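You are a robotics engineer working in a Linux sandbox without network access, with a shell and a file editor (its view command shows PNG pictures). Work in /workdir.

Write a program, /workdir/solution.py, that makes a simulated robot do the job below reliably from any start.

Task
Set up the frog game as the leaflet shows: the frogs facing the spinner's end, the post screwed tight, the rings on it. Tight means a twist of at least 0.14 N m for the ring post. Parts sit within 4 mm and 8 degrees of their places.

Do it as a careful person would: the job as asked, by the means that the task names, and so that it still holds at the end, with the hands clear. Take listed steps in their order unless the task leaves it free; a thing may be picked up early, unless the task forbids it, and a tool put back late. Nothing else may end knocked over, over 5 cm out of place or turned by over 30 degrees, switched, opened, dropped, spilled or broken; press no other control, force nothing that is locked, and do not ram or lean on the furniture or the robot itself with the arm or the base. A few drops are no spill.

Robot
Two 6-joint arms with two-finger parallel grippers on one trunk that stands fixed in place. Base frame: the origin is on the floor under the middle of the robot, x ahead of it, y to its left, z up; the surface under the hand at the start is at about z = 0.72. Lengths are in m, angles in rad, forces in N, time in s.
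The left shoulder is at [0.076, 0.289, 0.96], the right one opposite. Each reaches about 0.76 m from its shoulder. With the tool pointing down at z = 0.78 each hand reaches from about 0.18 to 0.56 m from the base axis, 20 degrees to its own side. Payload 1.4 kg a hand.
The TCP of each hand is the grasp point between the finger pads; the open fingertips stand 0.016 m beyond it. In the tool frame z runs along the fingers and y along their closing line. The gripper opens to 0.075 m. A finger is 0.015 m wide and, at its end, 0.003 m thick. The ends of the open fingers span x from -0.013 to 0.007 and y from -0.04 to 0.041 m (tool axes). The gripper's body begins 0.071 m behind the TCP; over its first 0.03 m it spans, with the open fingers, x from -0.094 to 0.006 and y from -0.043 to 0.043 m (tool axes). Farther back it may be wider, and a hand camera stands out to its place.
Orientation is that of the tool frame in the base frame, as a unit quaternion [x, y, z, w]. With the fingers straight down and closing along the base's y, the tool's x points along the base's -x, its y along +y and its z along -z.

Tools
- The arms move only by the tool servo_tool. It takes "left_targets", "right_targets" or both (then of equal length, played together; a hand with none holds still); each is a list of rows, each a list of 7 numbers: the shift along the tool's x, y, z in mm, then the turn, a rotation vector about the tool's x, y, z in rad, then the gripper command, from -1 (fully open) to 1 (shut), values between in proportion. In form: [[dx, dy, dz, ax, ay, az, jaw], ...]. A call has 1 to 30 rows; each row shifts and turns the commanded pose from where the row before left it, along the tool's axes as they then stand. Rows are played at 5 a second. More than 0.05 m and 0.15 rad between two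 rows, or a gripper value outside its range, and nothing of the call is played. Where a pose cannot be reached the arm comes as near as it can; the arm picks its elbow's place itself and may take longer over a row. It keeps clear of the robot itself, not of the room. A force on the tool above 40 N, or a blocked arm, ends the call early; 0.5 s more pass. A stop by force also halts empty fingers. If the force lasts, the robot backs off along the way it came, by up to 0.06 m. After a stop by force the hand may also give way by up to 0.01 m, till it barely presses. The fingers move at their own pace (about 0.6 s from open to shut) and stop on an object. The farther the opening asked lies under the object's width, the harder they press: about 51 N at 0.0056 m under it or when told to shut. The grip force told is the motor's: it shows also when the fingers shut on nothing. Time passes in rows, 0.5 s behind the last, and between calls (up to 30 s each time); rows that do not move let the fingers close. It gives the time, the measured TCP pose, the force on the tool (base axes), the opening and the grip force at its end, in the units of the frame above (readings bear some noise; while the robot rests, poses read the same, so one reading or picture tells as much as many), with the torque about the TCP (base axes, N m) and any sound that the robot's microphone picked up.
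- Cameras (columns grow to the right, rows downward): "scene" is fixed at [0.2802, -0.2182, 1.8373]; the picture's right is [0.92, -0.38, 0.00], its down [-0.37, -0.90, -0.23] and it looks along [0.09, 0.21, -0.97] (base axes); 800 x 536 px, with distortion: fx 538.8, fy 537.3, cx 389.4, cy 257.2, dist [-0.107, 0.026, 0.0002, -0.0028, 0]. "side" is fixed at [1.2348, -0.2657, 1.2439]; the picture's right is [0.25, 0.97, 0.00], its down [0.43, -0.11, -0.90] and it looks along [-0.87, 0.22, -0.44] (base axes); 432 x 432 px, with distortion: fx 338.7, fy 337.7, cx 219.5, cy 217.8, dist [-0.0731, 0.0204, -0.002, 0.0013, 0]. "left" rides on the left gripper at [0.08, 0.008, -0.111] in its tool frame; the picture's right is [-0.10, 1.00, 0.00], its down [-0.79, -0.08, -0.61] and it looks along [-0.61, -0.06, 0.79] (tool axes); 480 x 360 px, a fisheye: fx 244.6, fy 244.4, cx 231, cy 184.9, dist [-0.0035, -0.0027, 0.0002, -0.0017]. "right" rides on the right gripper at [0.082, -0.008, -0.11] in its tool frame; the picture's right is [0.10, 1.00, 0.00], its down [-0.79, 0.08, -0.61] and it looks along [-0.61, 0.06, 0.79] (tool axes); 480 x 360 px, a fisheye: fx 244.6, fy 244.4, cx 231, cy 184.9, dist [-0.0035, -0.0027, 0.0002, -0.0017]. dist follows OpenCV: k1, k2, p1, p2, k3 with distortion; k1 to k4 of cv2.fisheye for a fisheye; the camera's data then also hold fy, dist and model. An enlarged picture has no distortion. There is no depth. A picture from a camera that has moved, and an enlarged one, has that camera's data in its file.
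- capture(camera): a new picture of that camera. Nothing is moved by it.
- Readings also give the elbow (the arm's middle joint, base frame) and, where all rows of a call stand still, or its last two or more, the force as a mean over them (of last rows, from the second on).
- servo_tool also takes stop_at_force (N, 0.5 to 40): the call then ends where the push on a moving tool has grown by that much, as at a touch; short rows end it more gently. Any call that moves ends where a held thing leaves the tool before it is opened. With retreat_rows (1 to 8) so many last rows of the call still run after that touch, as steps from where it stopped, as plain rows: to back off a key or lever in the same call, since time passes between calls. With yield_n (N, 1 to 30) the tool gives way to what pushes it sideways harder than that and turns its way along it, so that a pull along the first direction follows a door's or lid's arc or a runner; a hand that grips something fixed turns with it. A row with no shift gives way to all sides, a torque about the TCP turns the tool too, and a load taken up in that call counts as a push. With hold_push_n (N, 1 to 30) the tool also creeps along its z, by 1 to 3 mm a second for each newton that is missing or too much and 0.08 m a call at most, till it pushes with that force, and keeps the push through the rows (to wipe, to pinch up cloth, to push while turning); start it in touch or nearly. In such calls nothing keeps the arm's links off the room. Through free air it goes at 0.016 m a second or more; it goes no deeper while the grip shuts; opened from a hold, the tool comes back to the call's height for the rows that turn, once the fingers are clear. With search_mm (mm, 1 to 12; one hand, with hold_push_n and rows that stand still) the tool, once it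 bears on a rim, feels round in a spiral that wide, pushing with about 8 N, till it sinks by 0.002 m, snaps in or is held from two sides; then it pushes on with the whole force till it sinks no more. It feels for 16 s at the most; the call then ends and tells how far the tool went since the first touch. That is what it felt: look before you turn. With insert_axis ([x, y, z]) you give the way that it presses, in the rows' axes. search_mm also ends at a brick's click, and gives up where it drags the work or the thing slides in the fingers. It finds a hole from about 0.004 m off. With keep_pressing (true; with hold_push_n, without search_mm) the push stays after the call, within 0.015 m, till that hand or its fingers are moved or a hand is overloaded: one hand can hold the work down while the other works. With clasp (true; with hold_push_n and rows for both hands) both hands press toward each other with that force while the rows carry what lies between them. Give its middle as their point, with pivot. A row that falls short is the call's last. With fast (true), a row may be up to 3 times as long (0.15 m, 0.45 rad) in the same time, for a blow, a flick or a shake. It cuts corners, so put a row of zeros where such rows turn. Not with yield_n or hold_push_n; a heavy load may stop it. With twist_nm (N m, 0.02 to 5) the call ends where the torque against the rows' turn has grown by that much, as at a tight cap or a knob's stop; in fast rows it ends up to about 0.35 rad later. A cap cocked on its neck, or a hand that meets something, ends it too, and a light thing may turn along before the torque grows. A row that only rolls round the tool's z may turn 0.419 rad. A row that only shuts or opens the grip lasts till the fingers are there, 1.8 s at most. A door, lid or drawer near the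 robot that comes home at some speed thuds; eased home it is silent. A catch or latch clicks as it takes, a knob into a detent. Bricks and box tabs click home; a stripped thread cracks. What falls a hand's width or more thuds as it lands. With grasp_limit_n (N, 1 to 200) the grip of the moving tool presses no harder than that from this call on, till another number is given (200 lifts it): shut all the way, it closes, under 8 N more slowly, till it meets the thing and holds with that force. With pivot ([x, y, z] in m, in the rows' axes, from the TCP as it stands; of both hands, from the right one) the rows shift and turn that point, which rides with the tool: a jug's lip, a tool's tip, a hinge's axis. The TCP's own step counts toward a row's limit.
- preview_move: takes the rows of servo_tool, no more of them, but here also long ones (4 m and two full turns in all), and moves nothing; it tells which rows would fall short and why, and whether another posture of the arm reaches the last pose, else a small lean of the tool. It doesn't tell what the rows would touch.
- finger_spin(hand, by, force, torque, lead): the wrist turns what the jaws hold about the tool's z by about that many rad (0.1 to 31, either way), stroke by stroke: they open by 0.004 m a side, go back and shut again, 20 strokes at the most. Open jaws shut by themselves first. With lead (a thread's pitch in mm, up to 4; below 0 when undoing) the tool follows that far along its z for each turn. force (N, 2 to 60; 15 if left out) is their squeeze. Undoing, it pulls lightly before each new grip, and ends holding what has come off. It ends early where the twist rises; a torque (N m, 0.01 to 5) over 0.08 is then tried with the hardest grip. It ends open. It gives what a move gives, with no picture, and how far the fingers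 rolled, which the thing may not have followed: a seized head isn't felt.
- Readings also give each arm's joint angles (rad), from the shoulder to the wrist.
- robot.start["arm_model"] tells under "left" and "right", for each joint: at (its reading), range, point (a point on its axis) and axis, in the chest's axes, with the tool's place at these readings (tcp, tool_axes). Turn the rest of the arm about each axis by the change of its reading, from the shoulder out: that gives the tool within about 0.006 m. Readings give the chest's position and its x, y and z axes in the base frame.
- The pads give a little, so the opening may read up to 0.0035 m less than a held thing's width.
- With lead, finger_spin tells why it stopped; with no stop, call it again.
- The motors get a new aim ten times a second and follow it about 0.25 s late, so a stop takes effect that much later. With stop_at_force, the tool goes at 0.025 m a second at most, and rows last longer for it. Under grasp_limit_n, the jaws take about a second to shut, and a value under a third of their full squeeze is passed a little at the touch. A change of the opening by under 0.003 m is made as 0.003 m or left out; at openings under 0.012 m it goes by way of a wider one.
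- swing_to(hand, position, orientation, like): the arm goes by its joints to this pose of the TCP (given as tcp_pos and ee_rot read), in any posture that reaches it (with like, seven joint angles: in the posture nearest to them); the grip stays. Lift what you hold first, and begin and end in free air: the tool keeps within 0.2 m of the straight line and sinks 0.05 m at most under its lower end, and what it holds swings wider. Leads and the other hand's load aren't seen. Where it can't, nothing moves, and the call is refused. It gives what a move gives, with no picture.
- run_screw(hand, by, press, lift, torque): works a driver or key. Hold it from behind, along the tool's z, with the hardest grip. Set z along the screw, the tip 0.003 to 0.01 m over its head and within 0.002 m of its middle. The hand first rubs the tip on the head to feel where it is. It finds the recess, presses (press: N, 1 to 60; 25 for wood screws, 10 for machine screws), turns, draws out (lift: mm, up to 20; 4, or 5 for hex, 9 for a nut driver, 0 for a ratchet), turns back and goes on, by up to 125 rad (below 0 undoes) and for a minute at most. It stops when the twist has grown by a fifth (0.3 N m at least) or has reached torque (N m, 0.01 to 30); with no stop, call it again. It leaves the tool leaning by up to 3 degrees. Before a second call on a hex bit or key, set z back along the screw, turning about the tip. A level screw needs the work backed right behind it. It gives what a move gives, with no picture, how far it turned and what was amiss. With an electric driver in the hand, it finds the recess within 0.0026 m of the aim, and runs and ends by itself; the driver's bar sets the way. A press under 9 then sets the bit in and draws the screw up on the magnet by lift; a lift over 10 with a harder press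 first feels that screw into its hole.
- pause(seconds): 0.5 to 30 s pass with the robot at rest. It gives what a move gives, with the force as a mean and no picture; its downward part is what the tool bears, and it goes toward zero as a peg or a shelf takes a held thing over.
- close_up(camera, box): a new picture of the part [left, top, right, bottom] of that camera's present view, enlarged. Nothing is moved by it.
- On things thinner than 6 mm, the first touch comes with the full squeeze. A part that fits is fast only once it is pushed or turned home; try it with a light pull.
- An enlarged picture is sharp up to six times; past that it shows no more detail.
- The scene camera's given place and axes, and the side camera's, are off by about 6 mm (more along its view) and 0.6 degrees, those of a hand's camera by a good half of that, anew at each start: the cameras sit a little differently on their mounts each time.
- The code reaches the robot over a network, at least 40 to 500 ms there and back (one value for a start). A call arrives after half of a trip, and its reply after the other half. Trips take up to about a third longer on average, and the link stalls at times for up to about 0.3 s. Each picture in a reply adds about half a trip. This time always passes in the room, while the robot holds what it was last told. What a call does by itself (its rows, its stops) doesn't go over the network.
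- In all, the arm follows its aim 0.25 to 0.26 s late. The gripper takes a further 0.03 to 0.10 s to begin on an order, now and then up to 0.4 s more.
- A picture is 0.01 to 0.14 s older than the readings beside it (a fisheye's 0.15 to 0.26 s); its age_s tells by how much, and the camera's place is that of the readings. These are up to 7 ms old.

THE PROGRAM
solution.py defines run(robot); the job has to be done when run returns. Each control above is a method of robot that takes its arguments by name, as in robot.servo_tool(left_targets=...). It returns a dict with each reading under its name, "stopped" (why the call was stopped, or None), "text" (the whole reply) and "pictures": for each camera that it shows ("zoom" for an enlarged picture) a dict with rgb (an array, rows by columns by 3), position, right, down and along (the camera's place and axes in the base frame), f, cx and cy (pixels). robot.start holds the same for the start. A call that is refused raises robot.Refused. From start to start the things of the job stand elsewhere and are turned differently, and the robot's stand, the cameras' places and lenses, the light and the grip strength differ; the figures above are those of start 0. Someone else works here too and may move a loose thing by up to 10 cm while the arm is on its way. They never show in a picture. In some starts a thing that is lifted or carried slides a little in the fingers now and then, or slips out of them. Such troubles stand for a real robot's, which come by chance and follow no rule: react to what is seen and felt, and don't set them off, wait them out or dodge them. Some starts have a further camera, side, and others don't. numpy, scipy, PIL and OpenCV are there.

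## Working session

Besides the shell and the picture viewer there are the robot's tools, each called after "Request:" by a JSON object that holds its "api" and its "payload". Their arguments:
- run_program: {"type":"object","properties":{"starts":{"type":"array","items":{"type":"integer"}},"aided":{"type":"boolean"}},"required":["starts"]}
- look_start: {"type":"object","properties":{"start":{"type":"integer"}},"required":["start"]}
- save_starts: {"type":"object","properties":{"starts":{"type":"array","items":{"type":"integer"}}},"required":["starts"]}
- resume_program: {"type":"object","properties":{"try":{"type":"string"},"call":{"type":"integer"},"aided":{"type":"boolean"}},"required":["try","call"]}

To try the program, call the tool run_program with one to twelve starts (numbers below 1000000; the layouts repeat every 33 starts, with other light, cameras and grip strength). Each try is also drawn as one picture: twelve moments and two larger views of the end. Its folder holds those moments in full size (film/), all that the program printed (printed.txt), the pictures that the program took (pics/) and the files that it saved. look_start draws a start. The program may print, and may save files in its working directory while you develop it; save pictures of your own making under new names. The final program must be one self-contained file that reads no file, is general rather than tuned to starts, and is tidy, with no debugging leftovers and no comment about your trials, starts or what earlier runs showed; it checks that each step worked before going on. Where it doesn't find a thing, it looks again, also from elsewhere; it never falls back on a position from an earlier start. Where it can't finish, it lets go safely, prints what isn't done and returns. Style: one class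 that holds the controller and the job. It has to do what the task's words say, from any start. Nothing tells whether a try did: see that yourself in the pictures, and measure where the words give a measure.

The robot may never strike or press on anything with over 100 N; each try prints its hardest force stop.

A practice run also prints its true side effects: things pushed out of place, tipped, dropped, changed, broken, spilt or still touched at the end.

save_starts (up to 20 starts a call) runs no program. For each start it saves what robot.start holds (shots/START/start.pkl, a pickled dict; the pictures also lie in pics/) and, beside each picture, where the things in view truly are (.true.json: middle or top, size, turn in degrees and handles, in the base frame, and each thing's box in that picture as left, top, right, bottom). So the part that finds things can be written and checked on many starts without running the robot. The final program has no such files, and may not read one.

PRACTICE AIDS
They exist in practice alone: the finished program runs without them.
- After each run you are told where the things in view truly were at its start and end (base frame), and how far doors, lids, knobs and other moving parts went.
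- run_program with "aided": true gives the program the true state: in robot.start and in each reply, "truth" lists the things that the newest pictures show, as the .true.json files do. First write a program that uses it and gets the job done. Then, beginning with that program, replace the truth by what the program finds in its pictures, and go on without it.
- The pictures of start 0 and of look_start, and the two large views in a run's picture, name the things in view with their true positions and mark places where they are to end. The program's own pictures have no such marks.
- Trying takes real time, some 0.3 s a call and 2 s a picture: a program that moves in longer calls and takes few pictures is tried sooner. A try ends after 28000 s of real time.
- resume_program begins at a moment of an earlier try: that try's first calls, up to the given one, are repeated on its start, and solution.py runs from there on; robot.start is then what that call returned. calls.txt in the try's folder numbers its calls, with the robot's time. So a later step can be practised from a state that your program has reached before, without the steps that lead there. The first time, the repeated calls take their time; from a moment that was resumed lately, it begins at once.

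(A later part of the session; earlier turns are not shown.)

```bash
cd /workdir; cat src/g_look.py
```

```text
    # ------------------------------------------------------------ looking

    def shoot(self, arm, points):
        """An enlarged picture of these points, by an arm's camera or, with no arm, by the scene camera."""
        name = arm.hand if arm else 'scene'
        camera = self.tool(arm) @ arm.mount if arm else self.scene
        reply = self.robot.close_up(camera=name, box=zoom_box(self.lenses[name], apply(inverse(camera), points)))
        return make_view(reply['pictures']['zoom'], camera)

    def add(self, name, T, lost=False, rack=None):
        """Takes a thing, and the name of its rack, into the books; for one that is lost, T is where to begin looking."""
        kind = self.kinds[name]
        self.things.append(Record(kind=kind, T=T, lost=lost, fallen=False, placed=name == 'tray', rack=rack, relief=None,
                                  wear={hand: np.zeros(len(kind.grips)) for hand in HANDS}))
        return self.things[-1]

    def standing(self, without=()):
        """The things whose places are known and that no hand holds."""
        without = [id(thing) for thing in (*without, *[arm.held for arm in self.arms])]
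        return [thing for thing in self.things if not thing.lost and id(thing) not in without]

    def missing(self):
        return [thing for thing in self.things if thing.lost]

    def fingers(self, arm):
        return fingers_shape(round(max(arm.width, 0) / MM * 2) / 2), self.tool(arm)

    def screens(self, arm, without=()):
        """All that may hide something from a camera."""
        found = [(thing.kind.model, thing.T) for thing in self.standing(without)]
        for one in self.arms if arm else ():
            if one is arm or not one.parked:
                found.append(self.fingers(one))
                if one.held and not any(one.held is thing for thing in without):
                    found.append((one.held.kind.model, self.tool(one) @ one.grip))
        return found

    def update(self, thing, seen, about):
        """Shifts and turns a thing on its level to where a point of it was seen; the game or a rack moves as one."""
        before, after = apply(thing.T, about), apply(seen, about)
        change = shift(*after[:2]) @ spin(Z * turn_of(seen @ thing.T.T)[2]) @ shift(*-before[:2])
        for other in self.things:
            if other is thing or (thing.placed and other.placed) or (thing.rack and other.rack == thing.rack):
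                other.T = change @ other.T

    def locate(self, arm, view, thing, reach):
        """Fits a standing thing: where it is thought to be or, if that suits less well, within reach of there."""
        kind = thing.kind
        screens = self.screens(arm, [thing])
        height, tilt = (0.8, 0.3) if thing.placed else (1.5, 0.8)
        step = 1.0 if kind.name == 'ring' else np.degrees(0.005 / kind.radius)
        trust = spread((3, 3, height), (tilt, tilt, step / 2))
        fit = refine(view, kind.model, thing.T, thing.T, in_frame(trust, thing.T), screens, (6, 4, 2.5, 1.4, 0.8))
        if fit.support < 0.88:
            count = int(min(reach / 0.008, 180 / step))
            guesses = turned(thing.T, step * np.arange(-count, count + 1), kind.middle)
            moved = hunt(view, kind.model, guesses, reach, trust, screens, step)
            fit = moved if moved.support > fit.support + 0.02 else fit
        fit.good = fit.support > kind.known and fit.count > 25
        self.note('locate ' + kind.name, view, kind.model, fit, screens, off=gap(thing.T, fit.T) / ([MM] * 3 + [DEG] * 3))
        return fit

    def insist(self, arm, view, thing, reach):
        """The pose at which an arm sees a thing; the thing counts as lost if it is not seen."""
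        fit = self.locate(arm, view, thing, reach)
        if not fit.good:
            thing.lost = True
            raise RuntimeError(f'the {thing.kind.name} is not seen where it was')
        return fit.T

    def see_base(self, arm, view, base, sure=True):
        """The pose at which an arm sees the tray or the deck; the deck stands in for a tray that it hides."""
        shown = base
        if self.deck.placed and len(seen_edges(view, base.kind.model, base.T, self.screens(arm, [base])).uv) < 120:
            shown = self.deck
        if sure:
            return self.insist(arm, view, shown, 0.015) @ inverse(shown.T) @ base.T
        fit = self.locate(arm, view, shown, 0.015)
        return fit.T @ inverse(shown.T) @ base.T if fit.good else base.T

    def find_large(self, view, name, middle, height, yaw, model=None, without=()):
        """Finds a large thing in the scene camera's overview: first about where it is looked for, then all over."""
        model, screens = model or self.kinds[name].model, self.screens(None, without)
        for places, angles in (([(0, -0.1), (0, 0.1)], np.arange(-25, 26, 5)),
                               (itertools.product((-0.12, 0.12), (-0.45, -0.15, 0.15, 0.45)), np.arange(0, 360, 5))):
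            guesses = [T for place in places for T in turned(pose((*np.add(middle, place), height)), yaw + angles)]
            fit = hunt(view, model, guesses, 0.17, spread((30, 30, 8), (0.6, 0.6, 8)), screens, 5)
            if fit.support > 0.42:
                close = self.shoot(None, around(apply(fit.T, model.corners), 0.03))
                fit = refine(close, model, fit.T, fit.T, spread((10, 10, 8), (0.6, 0.6, 2)), screens, (6, 4, 2, 1.3, 0.8))
                if fit.support > 0.55:
                    return upright(pose(on_level(close, fit.T[:3, 3], height), fit.T[:3, :3]))
        raise RuntimeError(f'the {name} was not found')

    def overview(self):
        for arm in self.arms:
            self.park(arm)
        return self.shoot(None, np.array(list(itertools.product((0.22, 0.7), (-0.45, 0.58), [TABLE]))))

    def survey(self):
        """Finds the tray, the deck and the two racks with what stands in them."""
        view = self.overview()
        self.tray = self.add('tray', self.find_large(view, 'tray', (0.48, 0.05), TABLE + 2 * MM, -90))
        self.home, middle = self.tray.T, self.tray.T[:2, 3]
        T = self.find_large(view, 'deck', middle + (0, 0.3), TABLE + 30 * MM, -90)
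        self.deck = self.add('deck', T, rack='stand')
        self.add('stand', T, rack='stand')
        T = self.find_large(view, 'full rack', middle + (0.05, -0.25), TABLE, 0)
        for name, y, z in [('rack', 0, 0)] + [(name, y, 6) for name, y in RACKED]:
            self.add(name, T @ at(0, y, z), rack='rack')
        T = self.find_large(view, 'full leg rack', middle + (-0.15, 0.27), TABLE, -90)
        for name, x, z in [('leg rack', 0, 0)] + [('leg', x, 5) for x in LEG_SLOTS]:
            self.add(name, T @ at(x, 0, z), rack='leg rack')
        for name in (name for name, _, _ in STEPS if name in SMALL_PARTS):
            self.add(name, pose((*middle - (0.05, 0.27), TABLE)), lost=True)

    def find_moved(self, group):
        """Finds a large thing anew, or a rack with what stands in it; gives whether it has moved."""
        first, old = group[0], group[0].T
        model = first.kind.model if len(group) == 1 else shape(
            [block(apply(inverse(old) @ thing.T, hull) / MM, thing.kind.stuff, pitch=3)
             for thing in group for hull in thing.kind.model.hulls[:None if thing is first else 1]])
        T = self.find_large(self.overview(), first.kind.name, old[:2, 3], old[2, 3], heading(old) / DEG, model,
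                            [thing for thing in self.things if thing.placed and first.placed] + group)
        self.update(first, T, np.zeros(3))
        return np.abs(apply(T, model.corners) - apply(old, model.corners)).max() > 0.015

    def find_again(self, thing):
        """Looks for a lost thing: where it was, from another side, then round about."""
        skin = apply(thing.T, thing.kind.skin)
        arm = self.go_and_see(skin, max(0.24, 2 * thing.kind.radius), [arm for arm in self.arms if not arm.held],
                              avoid=[(self.tool(arm) @ arm.mount)[:3, 3] for arm in self.arms],
                              face=thing.T[:3, :3] @ thing.kind.face)
        if arm:
            view = self.shoot(arm, around(skin, 0.11))
            fit = self.locate(arm, view, thing, 0.03)
            if fit.good and not self.overlaps(thing.kind, fit.T, [t for t in self.things if t.placed and thing.placed]):
                self.update(thing, fit.T, thing.kind.middle)
                thing.lost = False
                return
        if thing is self.tray or thing is self.deck:
            self.find_moved([self.deck if self.deck.placed else thing])
            thing.lost = False
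            return
        if thing.rack and self.find_moved([other for other in self.things if other.rack == thing.rack]):
            thing.lost = False
            return
        thing.placed, thing.rack, thing.fallen = False, None, True
        if arm:
            self.spot(view, self.screens(arm))
        if thing.lost:
            self.search_scene(thing.T[:2, 3])
            self.search_by_hand(thing.T[:2, 3])

    def spot(self, view, screens):
        """Finds the lost things that a picture shows loose on the table."""
        for stuff in sorted({thing.kind.stuff for thing in self.missing()}):
            radii = [thing.kind.radius for thing in self.missing() if thing.kind.stuff == stuff]
            for ray in seeds(view, stuff, max(min(radii), 0.018), screens)[:4 + len(radii)]:
                best, enough = None, 0.68
                for thing in {thing.kind.name: thing for thing in self.missing()}.values():
                    kind = thing.kind
                    if kind.stuff == stuff and (best is None or best[1].support < enough):
                        fit = self.fit_on_table(view, kind, kind.rests + kind.falls * thing.fallen, ray, screens)
                        if fit.share > 0.45 and fit.support > kind.known + 0.3 * (1 - fit.share) and (
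                                best is None or fit.support > best[1].support):
                            best = thing, fit
                if best and not self.overlaps(best[0].kind, best[1].T):
                    thing, fit = best
                    thing.T, thing.lost = resting(thing.kind, fit.T, view=view), False
                    screens = screens + [(thing.kind.model, thing.T)]
                    self.note('spot ' + thing.kind.name, view, thing.kind.model, fit, at=thing.T[:3, 3] / MM)

    def overlaps(self, kind, T, without=()):
        """Whether a thing at T would take up the room of one that is known."""
        core = apply(T, kind.middle + 0.6 * (kind.skin - kind.middle))
        return any(np.mean(outside(model, apply(inverse(U), core)) < -0.8 * MM) > 0.15
                   for model, U in self.screens(None, without))

    def fit_on_table(self, view, kind, rests, ray, screens):
        """The best fit of a kind, in any of these rests and turned any way, about where a ray meets the table."""
        fits = []
        for rest in rests:
            middle = apply(rest, kind.middle)
            place = on_level(view, view.camera[:3, 3] + ray, TABLE + middle[2])
            if not framed(view, place, 0.02):
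                return NO_FIT
            period = next((a for a in (15, 60, 90, 180) if alike(kind, rest, spin(Z * a * DEG) @ rest)), 360)
            step = period / np.ceil(period * DEG * kind.radius / 0.007)
            guesses = turned(pose(place - middle) @ rest, np.arange(0, period, step), kind.middle)
            fits.append(hunt(view, kind.model, guesses, 0.02, spread((10, 10, 4), (1.5, 1.5, 10)), screens, step))
        return max(fits, key=lambda fit: fit.support)

    def open_spots(self, focus):
        """Spots all over the free part of the table, and how far each is from the focus."""
        spots = np.array(list(itertools.product(np.arange(0.2, 0.77, 0.02), np.arange(-0.56, 0.6, 0.02), [TABLE + 0.01])))
        spots = spots[headroom(self.maps(), spots)[2] > 0]
        return spots, np.linalg.norm(spots[:, :2] - focus, axis=1)

    def search_scene(self, focus):
        """Looks for the lost things by the scene camera, from the focus outward."""
        for arm in self.arms:
            self.park(arm)
        spots, far = self.open_spots(focus)
        left = np.ones(len(spots), bool)
        while self.missing() and np.count_nonzero(left & (far < 0.36)) > 8:
            middle = spots[left & (np.linalg.norm(spots - spots[left][np.argmin(far[left])], axis=1) < 0.2)].mean(0)
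            view = self.shoot(None, around(middle, 0.17))
            self.note('search', view)
            self.spot(view, self.screens(None))
            left &= ~framed(view, spots, 0.035) & (np.linalg.norm(spots - middle, axis=1) > 0.1)

    def search_by_hand(self, focus):
        """The same by the hands' cameras, first where the scene camera cannot see."""
        spots, far = self.open_spots(focus)
        for left in (~self.in_sight(spots, self.scene[:3, 3]) & (far < 0.45), np.ones(len(spots), bool)):
            for _ in range(6):
                if self.missing() and left.any():
                    crowd = (np.linalg.norm(spots[left, None] - spots[left], axis=2) < 0.07).sum(1)
                    middle = spots[left][np.argmax(crowd * (1 - far[left]))]
                    left = left & (np.linalg.norm(spots - middle, axis=1) > 0.05)
                    arm = self.go_and_see(around(middle, 0.04), 0.28)
                    if arm:
                        view = self.shoot(arm, around(middle, 0.15))
                        self.note('search', view)
                        self.spot(view, self.screens(arm))
                        left &= ~(framed(view, spots, 0.035) & self.in_sight(spots, view.camera[:3, 3]))

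    def in_sight(self, points, eye, without=(), more=()):
        seen = np.ones(len(points), bool)
        for model, T in (*self.screens(None, without), *more):
            seen &= ~hidden(model, apply(inverse(T), points), apply(inverse(T), eye), 2 * MM)
        return seen

    def go_and_see(self, points, distance, arms=None, without=(), avoid=(), face=np.zeros(3), beside=None):
        """Takes a hand's camera to where it sees most of these points, and a face with that normal; gives that arm.

        The other arm makes way, unless it is given as beside: then this one keeps to its own side.
        """
        options, hands = [], [self.fingers(beside)] if beside else []
        for arm in arms or self.arms:
            tools, joints = self.viewpoints(arm, points.mean(0), (distance, 1.25 * distance))
            sights = tools[:, :3, :3] @ SIGHT
            costs = (0.3 * np.abs(joints - arm.q).max(1) + 3 * (1 + sights[:, 2]) + 0.5 * arm.parked
                     + 10 * np.maximum(0.5 - np.abs(sights @ face), 0))
            if beside:
                reach = SIDE[arm.hand] * (tools[:, 1, :3] @ arm.body.points.T + tools[:, 1, 3:])
                taken = SIDE[arm.hand] * np.r_[apply(self.tool(beside), beside.body.points), points][:, 1]
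                costs[reach.min(1) < taken.max() + 0.03] = np.inf
            for k in np.argsort(costs)[:min(60, np.isfinite(costs).sum()):2]:
                eye = (tools[k] @ arm.mount)[:3, 3]
                unseen = 1 - self.in_sight(points, eye, without, hands).mean()
                again = sum(np.linalg.norm(eye - old) < 0.08 for old in avoid)
                options.append((costs[k] + 6 * unseen + 3 * again, len(options), arm, tools[k]))
        if options:
            _, _, arm, tool = min(options)
            if not beside:
                self.take_over(arm)
            self.travel(arm, tool)
            return arm

    def viewpoints(self, arm, point, distances, margin=0.03, sight=SIGHT):
        """Tool poses in free air from which a line of sight of the arm's camera meets a point, and their joints."""
        toward = point - arm_base(arm.hand)
        swing = turn(Z * np.arctan2(toward[1], toward[0]))
        tools = []
        for tilt, lean, roll in itertools.product(range(0, 61, 15), (-24, 0, 24), range(-100, 101, 25)):
            axes = swing @ turn(-Y * tilt * DEG) @ turn(X * lean * DEG) @ turn(Z * roll * DEG) @ DOWN
            tools += [pose(point - axes @ (arm.mount[:3, 3] + distance * sight), axes) for distance in distances]
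        tools = np.array(tools)
        q, room = self.joints(arm, tools)
        good = (room > 0.12) & ((tools[:, :3, :3] @ sight)[:, 2] < -0.6)
        good[good] = self.clearance(arm, tools[good], self.maps(), OPEN)[2] > margin
        return tools[good], q[good]

    def fit_mount(self, arm):
        """Finds how the hand's camera truly sits, from where it sees the fingers."""
        model, tool = self.fingers(arm)
        view = self.shoot(arm, apply(tool, around(model.rows[:, :3], 0.008)))
        fits = [hunt(view, model, [pose(view.camera[:3, 2] * depth * MM) @ tool], 6 * MM, spread(3, 0.4), level=False)
                for depth in (-6, -3, 0, 3, 6)]
        fit = max(fits, key=lambda fit: fit.support)
        self.note('mount', view, model, fit, at=(inverse(fit.T) @ view.camera)[:3, 3] / MM)
        if fit.support > arm.mount_support:
            arm.mount, arm.mount_support = inverse(fit.T) @ view.camera, fit.support

    def solve_errors(self, arm, sightings):
        """Fits the joints' offsets and the pose of the arm's base to camera poses; gives each sighting's misfit."""
        errors = np.zeros(11)
        for _ in range(5):
            arm.offsets = errors[:6]
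            arm.base = pose(arm_base(arm.hand) + errors[6:9], turn(np.r_[errors[9:], 0])) @ pose(-arm_base(arm.hand))
            info = np.diag(1 / np.repeat((0.06, 0.015, 0.015), (6, 3, 2)) ** 2)
            pull, misfits = -info @ errors, []
            for q, camera in sightings:
                tool, seen = self.tool(arm, q), camera @ inverse(arm.mount)
                miss = np.r_[(seen - tool)[:3, 3], turn_of(seen @ tool.T)] / SIGHTING
                J = error_slopes(arm.hand, q + arm.offsets)
                info, pull = info + J.T @ J, pull + J.T @ miss
                misfits.append(np.linalg.norm(miss))
            errors = errors + np.linalg.solve(info, pull)
        return info, misfits

    def calibrate(self, arm):
        """Finds the errors of an arm's readings by looking at the tray from several sides."""
        self.take_over(arm)
        tray, sightings, tried = self.tray, [], []
        middle = apply(tray.T, (0, 0, 20 * MM))
        while len(tried) < 12:
            info, misfits = self.solve_errors(arm, sightings)
            if len(sightings) >= 5:
                self.note('misfits', m=np.array(misfits), off=arm.offsets * 1e3, base=gap(np.eye(4), arm.base) * 1e3)
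                if max(misfits) < 5 and arm.mount_support > 0.55:
                    return
                del sightings[int(np.argmax(misfits))]
                continue
            for_mount = bool(sightings) and arm.mount_support < 0.85
            if for_mount:
                tools, joints = self.viewpoints(arm, middle - 12 * MM * Z, (0.23, 0.26), sight=unit(-arm.mount[:3, 3]))
            else:
                tools, joints = self.viewpoints(arm, middle, (0.25, 0.3), 0.03 if sightings else 0.05)
            gains = [np.linalg.slogdet(info + J.T @ J)[1] - 0.6 * np.abs(q - arm.q).max()
                     - 9 * sum(np.abs(q - old).max() < 0.3 for old in tried)
                     for q in joints for J in [error_slopes(arm.hand, q)]]
            best = int(np.argmax(gains))
            tried.append(joints[best])
            self.travel(arm, tools[best], 52 * MM)
            if for_mount:
                self.fit_mount(arm)
            view = self.shoot(arm, apply(tray.T, tray.kind.model.corners))
            away = unit(middle - view.camera[:3, 3])
            guesses = [pose(away * depth * MM) @ T for depth in (-24, -12, 0, 12, 24) for T in turned(tray.T, range(-8, 9, 4))]
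            fit = hunt(view, tray.kind.model, guesses, 0.06, spread(20, 4), self.screens(arm, [tray]), 4, level=False)
            self.note('cal', view, tray.kind.model, fit)
            if fit.support > 0.72 and fit.share > 0.25:
                sightings.append((arm.q, tray.T @ inverse(fit.T) @ view.camera))
        raise RuntimeError(f'the {arm.hand} arm could not be calibrated')
```

```bash
cd /workdir; sed -n 236,285p src/h_handle.py; cat w/tr.sh; cat w/tries.sh; for r in 049 050 051; do w/tries.sh $r; done
```

```text
    def put_back(self, arm):
        """Lowers the held thing, however it hangs, at the spot that it came from, and lets it go."""
        thing, T = arm.held, arm.origin @ arm.grip
        arm.least_width, arm.grip = EMPTY, inverse(arm.origin) @ shift(z=-0.03) @ T
        self.travel(arm, self.reach_over(arm, arm.origin, 0.05))
        for height in np.linspace(0.04, 0, 6):
            self.glide(arm, self.reach_over(arm, arm.origin, height), speed=0.3, free=False)
            if (self.tool(arm) - self.tool(arm, arm.aim))[2, 3] > 4 * MM:
                break
        self.let_go(arm, T)
        thing.T, thing.lost = arm.source, True

    # ------------------------------------------------------------ bringing the tray within reach

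    def strain(self, T, picks):
        """How hard the boards are to put in with the tray at T, given the cost of each grip at the rack."""
        total = 0.0
        for name, base, place in (step for step in STEPS if step[0] in BOARDS):
            kind, least = self.kinds[name], np.inf
            goals = shift(z=0.025) @ T @ (DECK if base == 'deck' else np.eye(4)) @ place @ kind.symmetry
            for arm, costs in zip(self.arms, picks[name]):
                tools = goals[:, None] @ kind.grips[np.isfinite(costs)]
                room = self.joints(arm, tools)[1]
                least = np.min(costs[np.isfinite(costs)] + 2 * (1 + tools[..., 2, 2]) + 0.2 / np.maximum(room, 0.1)
                               + 20 * np.maximum(0.1 - room, 0), initial=least)
            total += np.clip(least - EASY, 0, 30)
        return total

    def plan_drag(self):
        """The pull at one of its walls that helps the most and leaves the tray near its place; None if none helps."""
        tray, kind, maps = self.tray, self.tray.kind, self.maps([self.tray])
        picks = {name: np.min([self.rate_picks(board, self.maps([board])) for board in self.loose(name)], axis=0)
                 for name in BOARDS}
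        best, grabs = Record(cost=self.strain(tray.T, picks) - 0.6, way=None), self.rate_picks(tray, maps)
        pads, rim = np.round(kind.grips[:, :3] @ np.r_[PAD * MM, 1], 4), kind.model.rows[:, :3] * (1, 1, 0)
        for point in np.unique(pads, axis=0) if best.cost > 0 else ():
            costs = np.where((pads == point).all(1), grabs, np.inf)
            side, grip = np.unravel_index(np.argmin(costs), costs.shape)
            for S in turns(Z, 24) if costs.min() < 5 else ():
                places = [tray.T]
                for length in np.arange(1, 8) * 0.01:
                    places.append(dragged(places[-1], point, 0.01 * S[:3, 0]))
                    moved = gap(self.home, places[-1])
                    if (np.linalg.norm(moved[:2]) > 0.038 or abs(moved[5]) > 20 * DEG
                            or headroom(maps, apply(places[-1], rim))[1].min() < -MM):
                        break
                    cost = self.strain(places[-1], picks) + 0.1 * costs.min() + 8 * length
                    if cost < best.cost and np.isfinite(self.rate_places(self.arms[side], kind, places, HOVER, maps, [grip])).all():
                        best = Record(cost=cost, arm=self.arms[side], grip=grip, point=point, way=length * S[:3, 0])
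#!/bin/bash
grep -E "TROUBLE|plan|drag|pull|watch|checkpoint|REPLY|tight|slid=True|jiggled|astray=True|misfits|spot|ring down|FAILED|Error" runs/$1*/trace.txt | cut -c1-${2:-150}
#!/bin/bash
awk '/\] over /{n++} /== checkpoint/{printf "%s:%d ",$3,n;n=0} END{print ""}' runs/$1*/trace.txt
-1:0 0:0 1:1 2:1 3:1 4:5 5:1 6:1 7:1 8:1 9:1 10:1 11:1 12:1 13:1 14:1 15:1 16:1 17:1 18:1 19:1 
-1:0 0:0 1:1 2:2 3:2 4:3 5:1 6:1 7:1 8:1 9:1 10:1 11:1 12:1 13:1 14:1 15:1 16:1 17:1 18:1 19:1 
-1:0 0:0 1:1 2:1 3:1 4:4 5:1 6:1 7:1 8:1 9:1 10:1 11:1 12:1 13:1 14:1 15:1 16:1 17:1 18:1 19:1 
```

```bash
cd /workdir; cat src/a_geom.py; cat src/b_parts.py
```

```text
"""Sets up the frog game with two soft arms, guided by edge models of the parts fitted to camera pictures."""
import contextlib
import functools
import itertools
from types import SimpleNamespace as Record

import cv2
import numpy as np
from scipy.spatial import ConvexHull
from scipy.spatial.transform import Rotation

MM = 0.001
DEG = np.pi / 180
X, Y, Z = np.eye(3)
TABLE = 0.72


# ---------------------------------------------------------------- poses

def turn(vector):
    """Rotation matrix of a rotation vector."""
    return cv2.Rodrigues(np.asarray(vector, float))[0]


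def turn_of(matrix):
    return Rotation.from_matrix(matrix[:3, :3]).as_rotvec()


def pose(place=(0, 0, 0), axes=None):
    T = np.eye(4)
    T[:3, 3] = place
    if axes is not None:
        T[:3, :3] = axes
    return T


def shift(x=0.0, y=0.0, z=0.0):
    return pose((x, y, z))


def spin(vector):
    return pose(axes=turn(vector))


def inverse(T):
    return pose(-T[:3, :3].T @ T[:3, 3], T[:3, :3].T)


def apply(T, points):
    return np.asarray(points) @ T[:3, :3].T + T[:3, 3]


def nudge(T, step):
    """T shifted by step[:3] and turned by step[3:], both along its own axes."""
    return T @ pose(step[:3], turn(step[3:]))


def gap(A, B):
    """The step that nudges A into B."""
    D = inverse(A) @ B
    return np.r_[D[:3, 3], turn_of(D)]


def blend(A, B, share):
    return nudge(A, gap(A, B) * share)


def unit(v):
    return v / np.sqrt(np.einsum('...i,...i', v, v) + 1e-24)[..., None]


def cross(a, b):
    return a[..., [1, 2, 0]] * b[..., [2, 0, 1]] - a[..., [2, 0, 1]] * b[..., [1, 2, 0]]


def wrap(angle, period=2 * np.pi):
    return (angle + period / 2) % period - period / 2


def heading(T):
    return np.arctan2(T[1, 0], T[0, 0])


def upright(T):
    return pose(T[:3, 3], turn(Z * heading(T)))


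def wrench(force, point=(0, 0, 0)):
    return np.r_[force, np.cross(point, force)]


def around(points, margin):
    """The points, and more at a margin round each."""
    return (np.reshape(points, (-1, 1, 3)) + margin * np.r_[np.eye(3), -np.eye(3)]).reshape(-1, 3)


# ---------------------------------------------------------------- shapes (built in mm, kept in m)

def edge_rows(points, along, side_a, side_b, radius, stuff):
    """Edge samples: place, tangent, the normals of the two faces that meet there, rounding and material."""
    rows = np.zeros((len(points), 14))
    rows[:, 0:3], rows[:, 3:6], rows[:, 6:9], rows[:, 9:12] = points, along, side_a, side_b
    rows[:, 12], rows[:, 13] = radius, STUFFS.index(stuff)
    return rows


def spaced(a, b, pitch):
    length = np.linalg.norm(b - a)
    count = max(1, int(round((length - 1.0) / pitch)))
    end = min(0.8 / length, 0.3)
    return a + (end + (1 - 2 * end) * (np.arange(count) + 0.5) / count)[:, None] * (b - a)


def block(corners, stuff, bevel=0.6, pitch=2.0, edges=True):
    """A convex solid with its sharp edges."""
    corners = np.asarray(corners, float)
    hull = ConvexHull(corners)
    planes = hull.equations[np.unique(hull.equations.round(4), axis=0, return_index=True)[1]]
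    rows = []
    on = np.abs(corners @ planes[:, :3].T + planes[:, 3]) < 1e-3
    for i, j in itertools.combinations(range(len(planes)) if edges else (), 2):
        ends = corners[on[:, i] & on[:, j]]
        a, b = planes[i, :3], planes[j, :3]
        if len(ends) < 2 or a @ b > 0.9:
            continue
        along = unit(np.cross(a, b))
        ends = ends[np.argsort(ends @ along)]
        rows.append(edge_rows(spaced(ends[0], ends[-1], pitch) - bevel * (a + b) / (1 + a @ b),
                              along, a, b, bevel, stuff))
    return Record(planes=planes, corners=corners[hull.vertices], rows=rows, stuff=stuff)


def box(x, y, z, stuff, **how):
    return block(list(itertools.product(x, y, z)), stuff, **how)


def circle(middle, radius, count, axis=Z, phase=0.0):
    a = phase + np.arange(count) * 2 * np.pi / count
    first = X if abs(axis[0]) < 0.5 else Y
    out = np.outer(np.cos(a), first) + np.outer(np.sin(a), np.cross(axis, first))
    return np.asarray(middle, float) + radius * out, out


def rim(middle, radius, stuff, axis=Z, slope=0.0, bevel=0.0, pitch=2.0):
    """A round edge between a flat face with normal axis and a wall; a negative radius makes it a hole's."""
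    points, out = circle(middle, abs(radius) - np.sign(radius) * bevel,
                         max(10, int(2 * np.pi * abs(radius) / pitch)), axis)
    wall = unit(np.sign(radius) * out + slope * axis)
    rows = [edge_rows(points - bevel * axis, np.cross(axis, out), axis, wall, bevel, stuff)]
    return Record(planes=None, corners=None, rows=rows, stuff=stuff)


def rod(a, b, radius, stuff, pitch=1.5):
    """A cylinder, of which the two flanks are seen."""
    a, b = np.asarray(a, float), np.asarray(b, float)
    axis = unit(b - a)
    solid = block(np.r_[circle(a, radius, 12, axis)[0], circle(b, radius, 12, axis)[0]], stuff, edges=False)
    solid.rows = [edge_rows(spaced(a, b, pitch), side * axis, 0, 0, radius, stuff) for side in (1, -1)]
    return solid


def shape(pieces, eggs=()):
    """Joins pieces to one model and drops the edges that lie buried or between level faces."""
    solids = [p for p in pieces if p.planes is not None]
    kept = []
    for piece in pieces:
        if not piece.rows:
            continue
        rows = np.concatenate(piece.rows)
        a, b, radius = rows[:, 6:9], rows[:, 9:12], rows[:, 12:13]
        sharp = rows[:, 0:3] + radius * (a + b) / (1 + np.sum(a * b, 1, keepdims=True))
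        probes = [sharp + 0.2 * d for d in (a + b, a - b, b - a)]
        keep = np.ones(len(rows), bool)
        for other in solids:
            if other is piece or piece.planes is None:
                continue
            out, on_a, on_b = [(p @ other.planes[:, :3].T + other.planes[:, 3]).max(1) < 0 for p in probes]
            foot = out & (on_a != on_b) & (other.stuff != piece.stuff)
            keep &= foot | ~(out | on_a | on_b)
            wall = np.where(on_a[:, None], b, a)
            rows[foot, 0:3], rows[foot, 12] = sharp[foot], 0
            rows[foot, 6:9], rows[foot, 9:12] = wall[foot], 0
        kept.append(rows[keep])
    rows = np.concatenate(kept) if kept else np.zeros((0, 14))
    rows[:, [0, 1, 2, 12]] *= MM
    planes = np.concatenate([s.planes for s in solids]) * [1, 1, 1, MM]
    eggs = [(np.asarray(middle) * MM, turn(X * lean * DEG) * np.asarray(radii) * MM, STUFFS.index(stuff))
            for middle, radii, lean, stuff in eggs]
    hulls = [s.corners * MM for s in solids] + [m + np.r_[A.T, -A.T] for m, A, _ in eggs]
    corners = np.concatenate(hulls)
    return Record(rows=rows, planes=planes, eggs=eggs, hulls=hulls, corners=corners, creases=True,
                  starts=np.cumsum([0] + [len(s.planes) for s in solids[:-1]]),
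                  low=corners.min(0), high=corners.max(0))


def passes(model, points, eye, margin):
    """Which lines of sight from the eye to the points pass within margin of the model's bounds."""
    rays = eye - points + 1e-9
    a, b = (model.low - margin - points) / rays, (model.high + margin - points) / rays
    return np.maximum(np.minimum(a, b).max(-1), 0) < np.minimum(np.maximum(a, b).min(-1), 1)


def hidden(model, points, eye, margin):
    """Which points the model, grown by margin, hides from the eye (all in the model's frame)."""
    result = passes(model, points, eye, 3 * MM)
    if not result.any():
        return result
    points = points[result]
    rays = eye - points
    height = points @ model.planes[:, :3].T + (model.planes[:, 3] - margin)
    rate = rays @ model.planes[:, :3].T + 1e-12
    cut = -height / rate
    enter = np.maximum.reduceat(np.where(rate < 0, cut, 0), model.starts, axis=1)
    leave = np.minimum.reduceat(np.where(rate > 0, cut, 1), model.starts, axis=1)
    hit = (np.maximum(enter, 0) < np.minimum(leave, 1)).any(1)
    if model.eggs:
        squash = np.linalg.inv([axes.T for _, axes, _ in model.eggs])
        p, d = (points - np.array([middle for middle, _, _ in model.eggs])[:, None]) @ squash, rays @ squash
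        pp, pd, dd = [np.einsum('ijk,ijk->ij', *pair) for pair in ((p, p), (p, d), (d, d))]
        t = np.clip(-pd / dd, 0, 1)
        hit |= (pp + t * (2 * pd + t * dd) < 0.94).any(0)
    result[result] = hit
    return result


def outline(model, eye):
    """The edges of a model that the eye sees: points, tangents, the way out of the solid, kind and material.

    Kind 0 is a crease between two faces in view, kind 1 an edge with something else behind or under it.
    """
    rows = model.rows
    middle, along, a, b, radius = rows[:, 0:3], rows[:, 3:6], rows[:, 6:9], rows[:, 9:12], rows[:, 12:13]
    view = unit(eye - middle)
    see_a, see_b = np.sum(view * a, 1), np.sum(view * b, 1)
    flank, foot = ~a.any(1), a.any(1) & ~b.any(1)
    out = unit(cross(along, view))
    crease = (see_a > 0.04) & (see_b > 0.04)
    lead = np.where(crease[:, None], (b - a) * np.where(a[:, 2:] >= b[:, 2:], 1, -1), a + b)
    lead[foot] = a[foot]
    out *= np.where(np.sum(out * lead, 1) < 0, -1, 1)[:, None]
    shade = unit(a * (1 - a[:, 2:]) + b * (1 - b[:, 2:]))
    points = middle + radius * np.where(crease[:, None], shade, out)
    keep = (flank | (see_a > 0.04) | (see_b > 0.04)) & (np.abs(np.sum(view * along, 1)) < 0.97)
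    keep &= ~crease | model.creases
    parts = [(points[keep], along[keep], out[keep], ~crease[keep], rows[keep, 13].astype(int))]
    for centre, axes, stuff in model.eggs:
        e = np.linalg.solve(axes, eye - centre)
        far = np.linalg.norm(e)
        first = unit(cross(e, X + 0.3 * Y))
        t = np.linspace(0, 2 * np.pi, int(np.linalg.norm(axes) / MM * 2.2), endpoint=False)[:, None]
        ring = np.cos(t) * first + np.sin(t) * cross(e / far, first)
        ball = e / far ** 2 + ring * np.sqrt(1 - 1 / far ** 2)
        parts.append((centre + ball @ axes.T, unit(cross(e, ring) @ axes.T), unit(ball @ np.linalg.inv(axes)),
                      np.ones(len(t), bool), np.full(len(t), stuff)))
    points, along, out, kind, stuff = [np.concatenate(column) for column in zip(*parts)]
    keep = ~hidden(model, points + unit(eye - points) * 0.5 * MM, eye, -0.3 * MM)
    return Record(points=points[keep], along=along[keep], out=out[keep], kind=kind[keep], stuff=stuff[keep])


STUFFS = ['wood', 'pale', 'green', 'blue', 'red', 'yellow', 'brass', 'mouth', 'steel', 'black', 'paper']

# ---------------------------------------------------------------- the kit; x to the right, y to the back, z up

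def frame(middle, inner, wall, z, stuff, **how):
    """Four walls round a rectangular opening."""
    (x, y), (a, b) = middle, np.array(inner) / 2
    return ([box((x + s * a, x + s * (a + wall)), (y - b - wall, y + b + wall), z, stuff, **how) for s in (1, -1)]
            + [box((x - a, x + a), (y + s * b, y + s * (b + wall)), z, stuff, **how) for s in (1, -1)])


CORNERS = [(-103, 83), (103, 83), (103, -83), (-103, -83)]
STUD = np.array([85, -128, 8])


def tray_shape():
    pieces = [box((-120, 120), (-100, 100), (0, 8), 'wood', pitch=4),
              box((50, 120), (-150, -100), (0, 8), 'wood', pitch=3),
              rod(STUD, STUD + 10 * Z, 2.9, 'steel', pitch=1), rim(STUD + 10.9 * Z, 2.1, 'steel', slope=1, pitch=1.3)]
    for corner in CORNERS:
        pieces += frame(corner, (18.8, 18.8), 7.6, (8, 36), 'wood', pitch=3)
    for s in (1, -1):
        pieces += [box((s * 120, s * 112), (-66, 66), (8, 36), 'wood', pitch=4),
                   box((-86, 86), (s * 100, s * 92), (8, 36), 'wood', pitch=4)]
        pieces += [box((x, x + 5), (s * 92, s * 84), (8, 36), 'wood', pitch=2.5) for x in (-40.4, -28.6, 23.6, 35.4)]
    return shape(pieces)


def deck_shape():
    """The deck, with its top at z = 0."""
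    pieces = [box((-120, 120), (-100, 100), (-8, 0), 'green', bevel=0, pitch=4), rim((0, -48, 0), -14.9, 'green')]
    pieces += [rim((x, y, 0), -4.25, 'green') for x, y in CORNERS]
    pieces += frame((0, 36), (45.2, 51.2), 3, (0, 6), 'wood', pitch=4)
    pieces += frame((0, 85), (170.8, 6.8), 4, (0, 20), 'wood', pitch=5)
    for s in (1, -1):
        pieces += [rim((s * 60, y, 0), -15.9, 'green', pitch=3) for y in (-18, -66)]
        pieces += frame((s * 60, 40), (31.2, 35.2), 3, (0, 6), 'wood', pitch=4)
        pieces += frame((s * 103, 0), (6.8, 130.8), 4, (0, 12), 'wood', pitch=5)
        xs = (s * 16.5, s * 22.5)
        pieces.append(box(xs, (-56.7, -39.3), (0, 15.4), 'brass', bevel=0.3, pitch=3))
        prong = ((3.8, 15.4), (8.7, 15.4), (8.7, 28), (6.1, 28), (3.8, 24))
        pieces += [block([(x, -48 + t * y, z) for x in xs for y, z in prong], 'brass', bevel=0.3, pitch=3)
                   for t in (1, -1)]
    return shape(pieces)


def stand_shape():
    """What the deck lies on at first, in the deck's frame."""
    return shape([box((s * 82, s * 94), (-70, 70), (-30, -8), 'pale') for s in (1, -1)]
                 + [box((-82, 82), (15, 37), (-30, -22), 'pale')])


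DIVIDER = [(-91, 0), (91, 0), (91, 44), (-91, 44)]
SIDE_BOARD = [(-65, 0), (65, 0), (65, 75), (40, 75), (-65, 36)]
BACK_BOARD = [(s * x, z) for s in (1, -1) for x, z in ((85, 0), (85, 82), (72, 96.8), (52, 106.7), (27, 113), (0, 115))]
RACKED = [('divider', 76), ('divider', 38), ('side board', 0), ('side board', -38), ('back board', -76)]
BOARDS = {'divider': (DIVIDER, 'blue'), 'side board': (SIDE_BOARD, 'red'), 'back board': (BACK_BOARD, 'yellow')}
LEG_SLOTS = (-78, -26, 26, 78)


def board_pieces(name, y=0, z=0):
    profile, stuff = BOARDS[name]
    return [block(sorted({(a, y + side, z + b) for a, b in profile for side in (-3, 3)}), stuff, pitch=2.5)]


def rack_pieces():
    return [box((-55, 55), (-90, 90), (0, 6), 'pale', pitch=4)] + [
        box((s * 43, s * 55), (y + t * 3.4, y + t * 9.2), (6, 28), 'pale', pitch=4)
        for _, y in RACKED for s in (1, -1) for t in (1, -1)]


def leg_pieces(x=0, z=0):
    foot = np.array([x, 0, z])
    tip = np.r_[circle(foot + 87 * Z, 3.9, 12)[0], circle(foot + 90 * Z, 1.2, 12)[0]]
    return [box((x - 9, x + 9), (-9, 9), (z, z + 75), 'wood', bevel=1.1, pitch=1.5), block(tip, 'brass', edges=False),
            rod(foot + 75 * Z, foot + 87 * Z, 3.9, 'brass', pitch=1), rim(foot + 87 * Z, 3.9, 'brass', pitch=1)]


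def leg_rack_pieces():
    return [box((-98, 98), (-20, 20), (0, 5), 'pale', pitch=3)] + [
        wall for x in LEG_SLOTS for wall in frame((x, 0), (21, 21), 5, (5, 20), 'pale', pitch=3)]


def frog_shape(width, depth):
    """A frog that faces -y."""
    eggs = [((0, 1.3, 10.2), (10.8, 14.1, 9), -31, 'brass'), ((0, -4.2, 25.5), (10.8, 9.4, 4), -47, 'brass'),
            ((0, -7.9, 17.4), (10.4, 9.1, 4.2), 6, 'brass'), ((0, -8.6, 21.2), (8.7, 5.2, 3.9), -10, 'mouth')]
    for s in (1, -1):
        eggs += [((s * 6.5, -2.2, 29.6), (3, 3, 3), 0, 'brass'), ((s * 11, 6.8, 5.4), (3.6, 8.3, 6.1), 18, 'brass'),
                 ((s * 9.3, -9.1, 6), (2.3, 2.3, 7.1), 0, 'brass')]
    scale = width / 30
    return shape([box((-width / 2, width / 2), (-depth / 2, depth / 2), (0, 12), 'brass', pitch=1.3)],
                 [(np.array(middle) * scale + 12 * Z, np.array(radii) * scale, lean, stuff)
                  for middle, radii, lean, stuff in eggs])


def spinner_shape():
    """The spinner about its middle, with the axle along x."""
    paddle = np.array(list(itertools.product((-14.45, 14.45), (-13, 13), (-1, 1))))
    return shape([rod(-26 * X, 26 * X, 3, 'steel', pitch=1)]
                 + [rim(s * 27 * X, 2, 'steel', axis=s * X, slope=1, pitch=0.6) for s in (1, -1)]
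                 + [block(paddle @ turn(X * s * 45 * DEG), 'steel', bevel=0.4, pitch=1.5) for s in (1, -1)])


def ring_shape():
    outer, inner = circle((0, 0, 0), 14.5, 12)[0], circle((0, 0, 1.2), 7.2, 12)[0]
    pieces = [block([*outer[[k - 1, k]], *inner[[k - 1, k]], *(outer[[k - 1, k]] + 9 * Z),
                     *(inner[[k - 1, k]] + 6.6 * Z)], 'brass', edges=False) for k in range(12)]
    for s in (1, -1):
        pieces += [rim(Z * (4.5 + s * 4.5), 14.5, 'brass', axis=s * Z, pitch=1.5),
                   rim(Z * (4.5 + s * 4.5), -8.15, 'brass', axis=s * Z, slope=1, pitch=2.5),
                   rim(Z * (4.5 + s * 3.3), -7, 'brass', axis=s * Z, pitch=1.5)]
    return shape(pieces)


def post_shape():
    foot = circle((0, 0, 0), 13.7, 6)[0]
    tip = np.r_[circle(60 * Z, 5.7, 12)[0], circle(63 * Z, 3, 12)[0]]
    return shape([block(np.r_[foot, foot + 13.4 * Z], 'steel', bevel=0, pitch=1.2), block(tip, 'steel', edges=False),
                  rod(13.4 * Z, 60 * Z, 5.7, 'steel'), rim(60 * Z, 5.7, 'steel', pitch=1.5),
                  rim(63 * Z, 3, 'steel', slope=1)])


# ---------------------------------------------------------------- the hand; lengths in mm along the tool's axes

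FINGER = [(16, 6.0, -5.0, 0.0, 2.3), (8, 6.5, -14.3, 0.1, 3.6), (-2, 7.2, -22.5, 0.35, 5.0),
          (-12, 7.9, -29.2, 0.6, 6.1), (-22, 8.6, -36.6, 0.85, 9.5), (-34, 9.4, -45.4, 1.15, 14.0),
          (-46, 10.2, -53.1, 1.45, 18.5), (-62, 11.2, -63.0, 1.85, 24.0)]
SIGHT = np.array([-0.3, 0.0, 0.954])  # a line of sight of the hand's camera that passes the fingers
PAD = np.array([0.0, 0.0, 10.0])
TIP_CORNERS = np.array([[6.0, 0.0, 16.0], [-6.0, 0.0, 16.0]])


def finger_pieces(side, gap_mm):
    """One finger as the hand's camera sees it; a row of FINGER is z, near x, far x, inner y and outer y."""
    cuts = [[(x, side * (gap_mm / 2 + y), z) for x in (near, far) for y in (inner, outer)]
            for z, near, far, inner, outer in FINGER]
    return [block(a + b, 'black', bevel=0, pitch=1.2) for a, b in zip(cuts, cuts[1:])]


@functools.lru_cache(None)
def fingers_shape(gap_mm):
    model = shape(finger_pieces(1, gap_mm) + finger_pieces(-1, gap_mm)
                  + [box((-94, 10), (-70, 70), (-110, -63), 'black', edges=False)])
    rows, model.creases = model.rows, False
    model.rows = rows[((np.abs(rows[:, 5]) > 0.2) & (rows[:, 2] > -30 * MM)) | (rows[:, 2] > 14 * MM)]
    return model


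def hand_points(hand):
    """Points round the hand (m), the way each goes as the jaws open, and the room that each wants under it."""
    rows = []
    for z in (16, 11, 5, -1, -8, -15, -22, -29, -36, -43, -50):
        share = (16 - z) / 66
        xs = np.linspace(6 + 4 * share, -6 - 88 * share, 2 + int(share * 5))
        rows += [(x, s * y, z, s, 3 * share) for s in (1, -1) for y in (0, 3 + 20 * share)
                 for x in (xs if y else xs[[0, -1]])]
    rows += [(x, y, -52, 0, 6) for x in np.linspace(12, -98, 7) for y in (-18, -6, 6, 18)]
    rows += [(x, s * y, z, 0, 6) for x in np.linspace(12, -98, 7) for s in (1, -1) for y, z in ((34, -56), (48, -62))]
    rows += [(x, y, z, 0, 6) for x in (12, -98) for y in (-46, -30, -15, 0, 15, 30, 46) for z in (-75, -100)]
    rows += [(88 + x, 8 * SIDE[hand] + y, -117 + z, 0, 6) for y in (-14, -5, 5, 14)
             for x, z in ((19, 0), (10, 10), (0, 19), (-10, 10), (-19, 0), (10, -10), (0, -19))]
    rows += [(x, 8 * SIDE[hand] + y, -110, 0, 6) for x in range(0, 70, 11) for y in (-5, 5)]
    rows += [(*p, 0, 6) for z, radius in ((-135, 42), (-175, 60)) for p in circle((-44, 0, z), radius, 14)[0]]
    rows = np.array(rows, float)
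    return Record(points=rows[:, :3] * MM, opening=np.outer(rows[:, 3] / 2, Y), margin=rows[:, 4] * MM)
```

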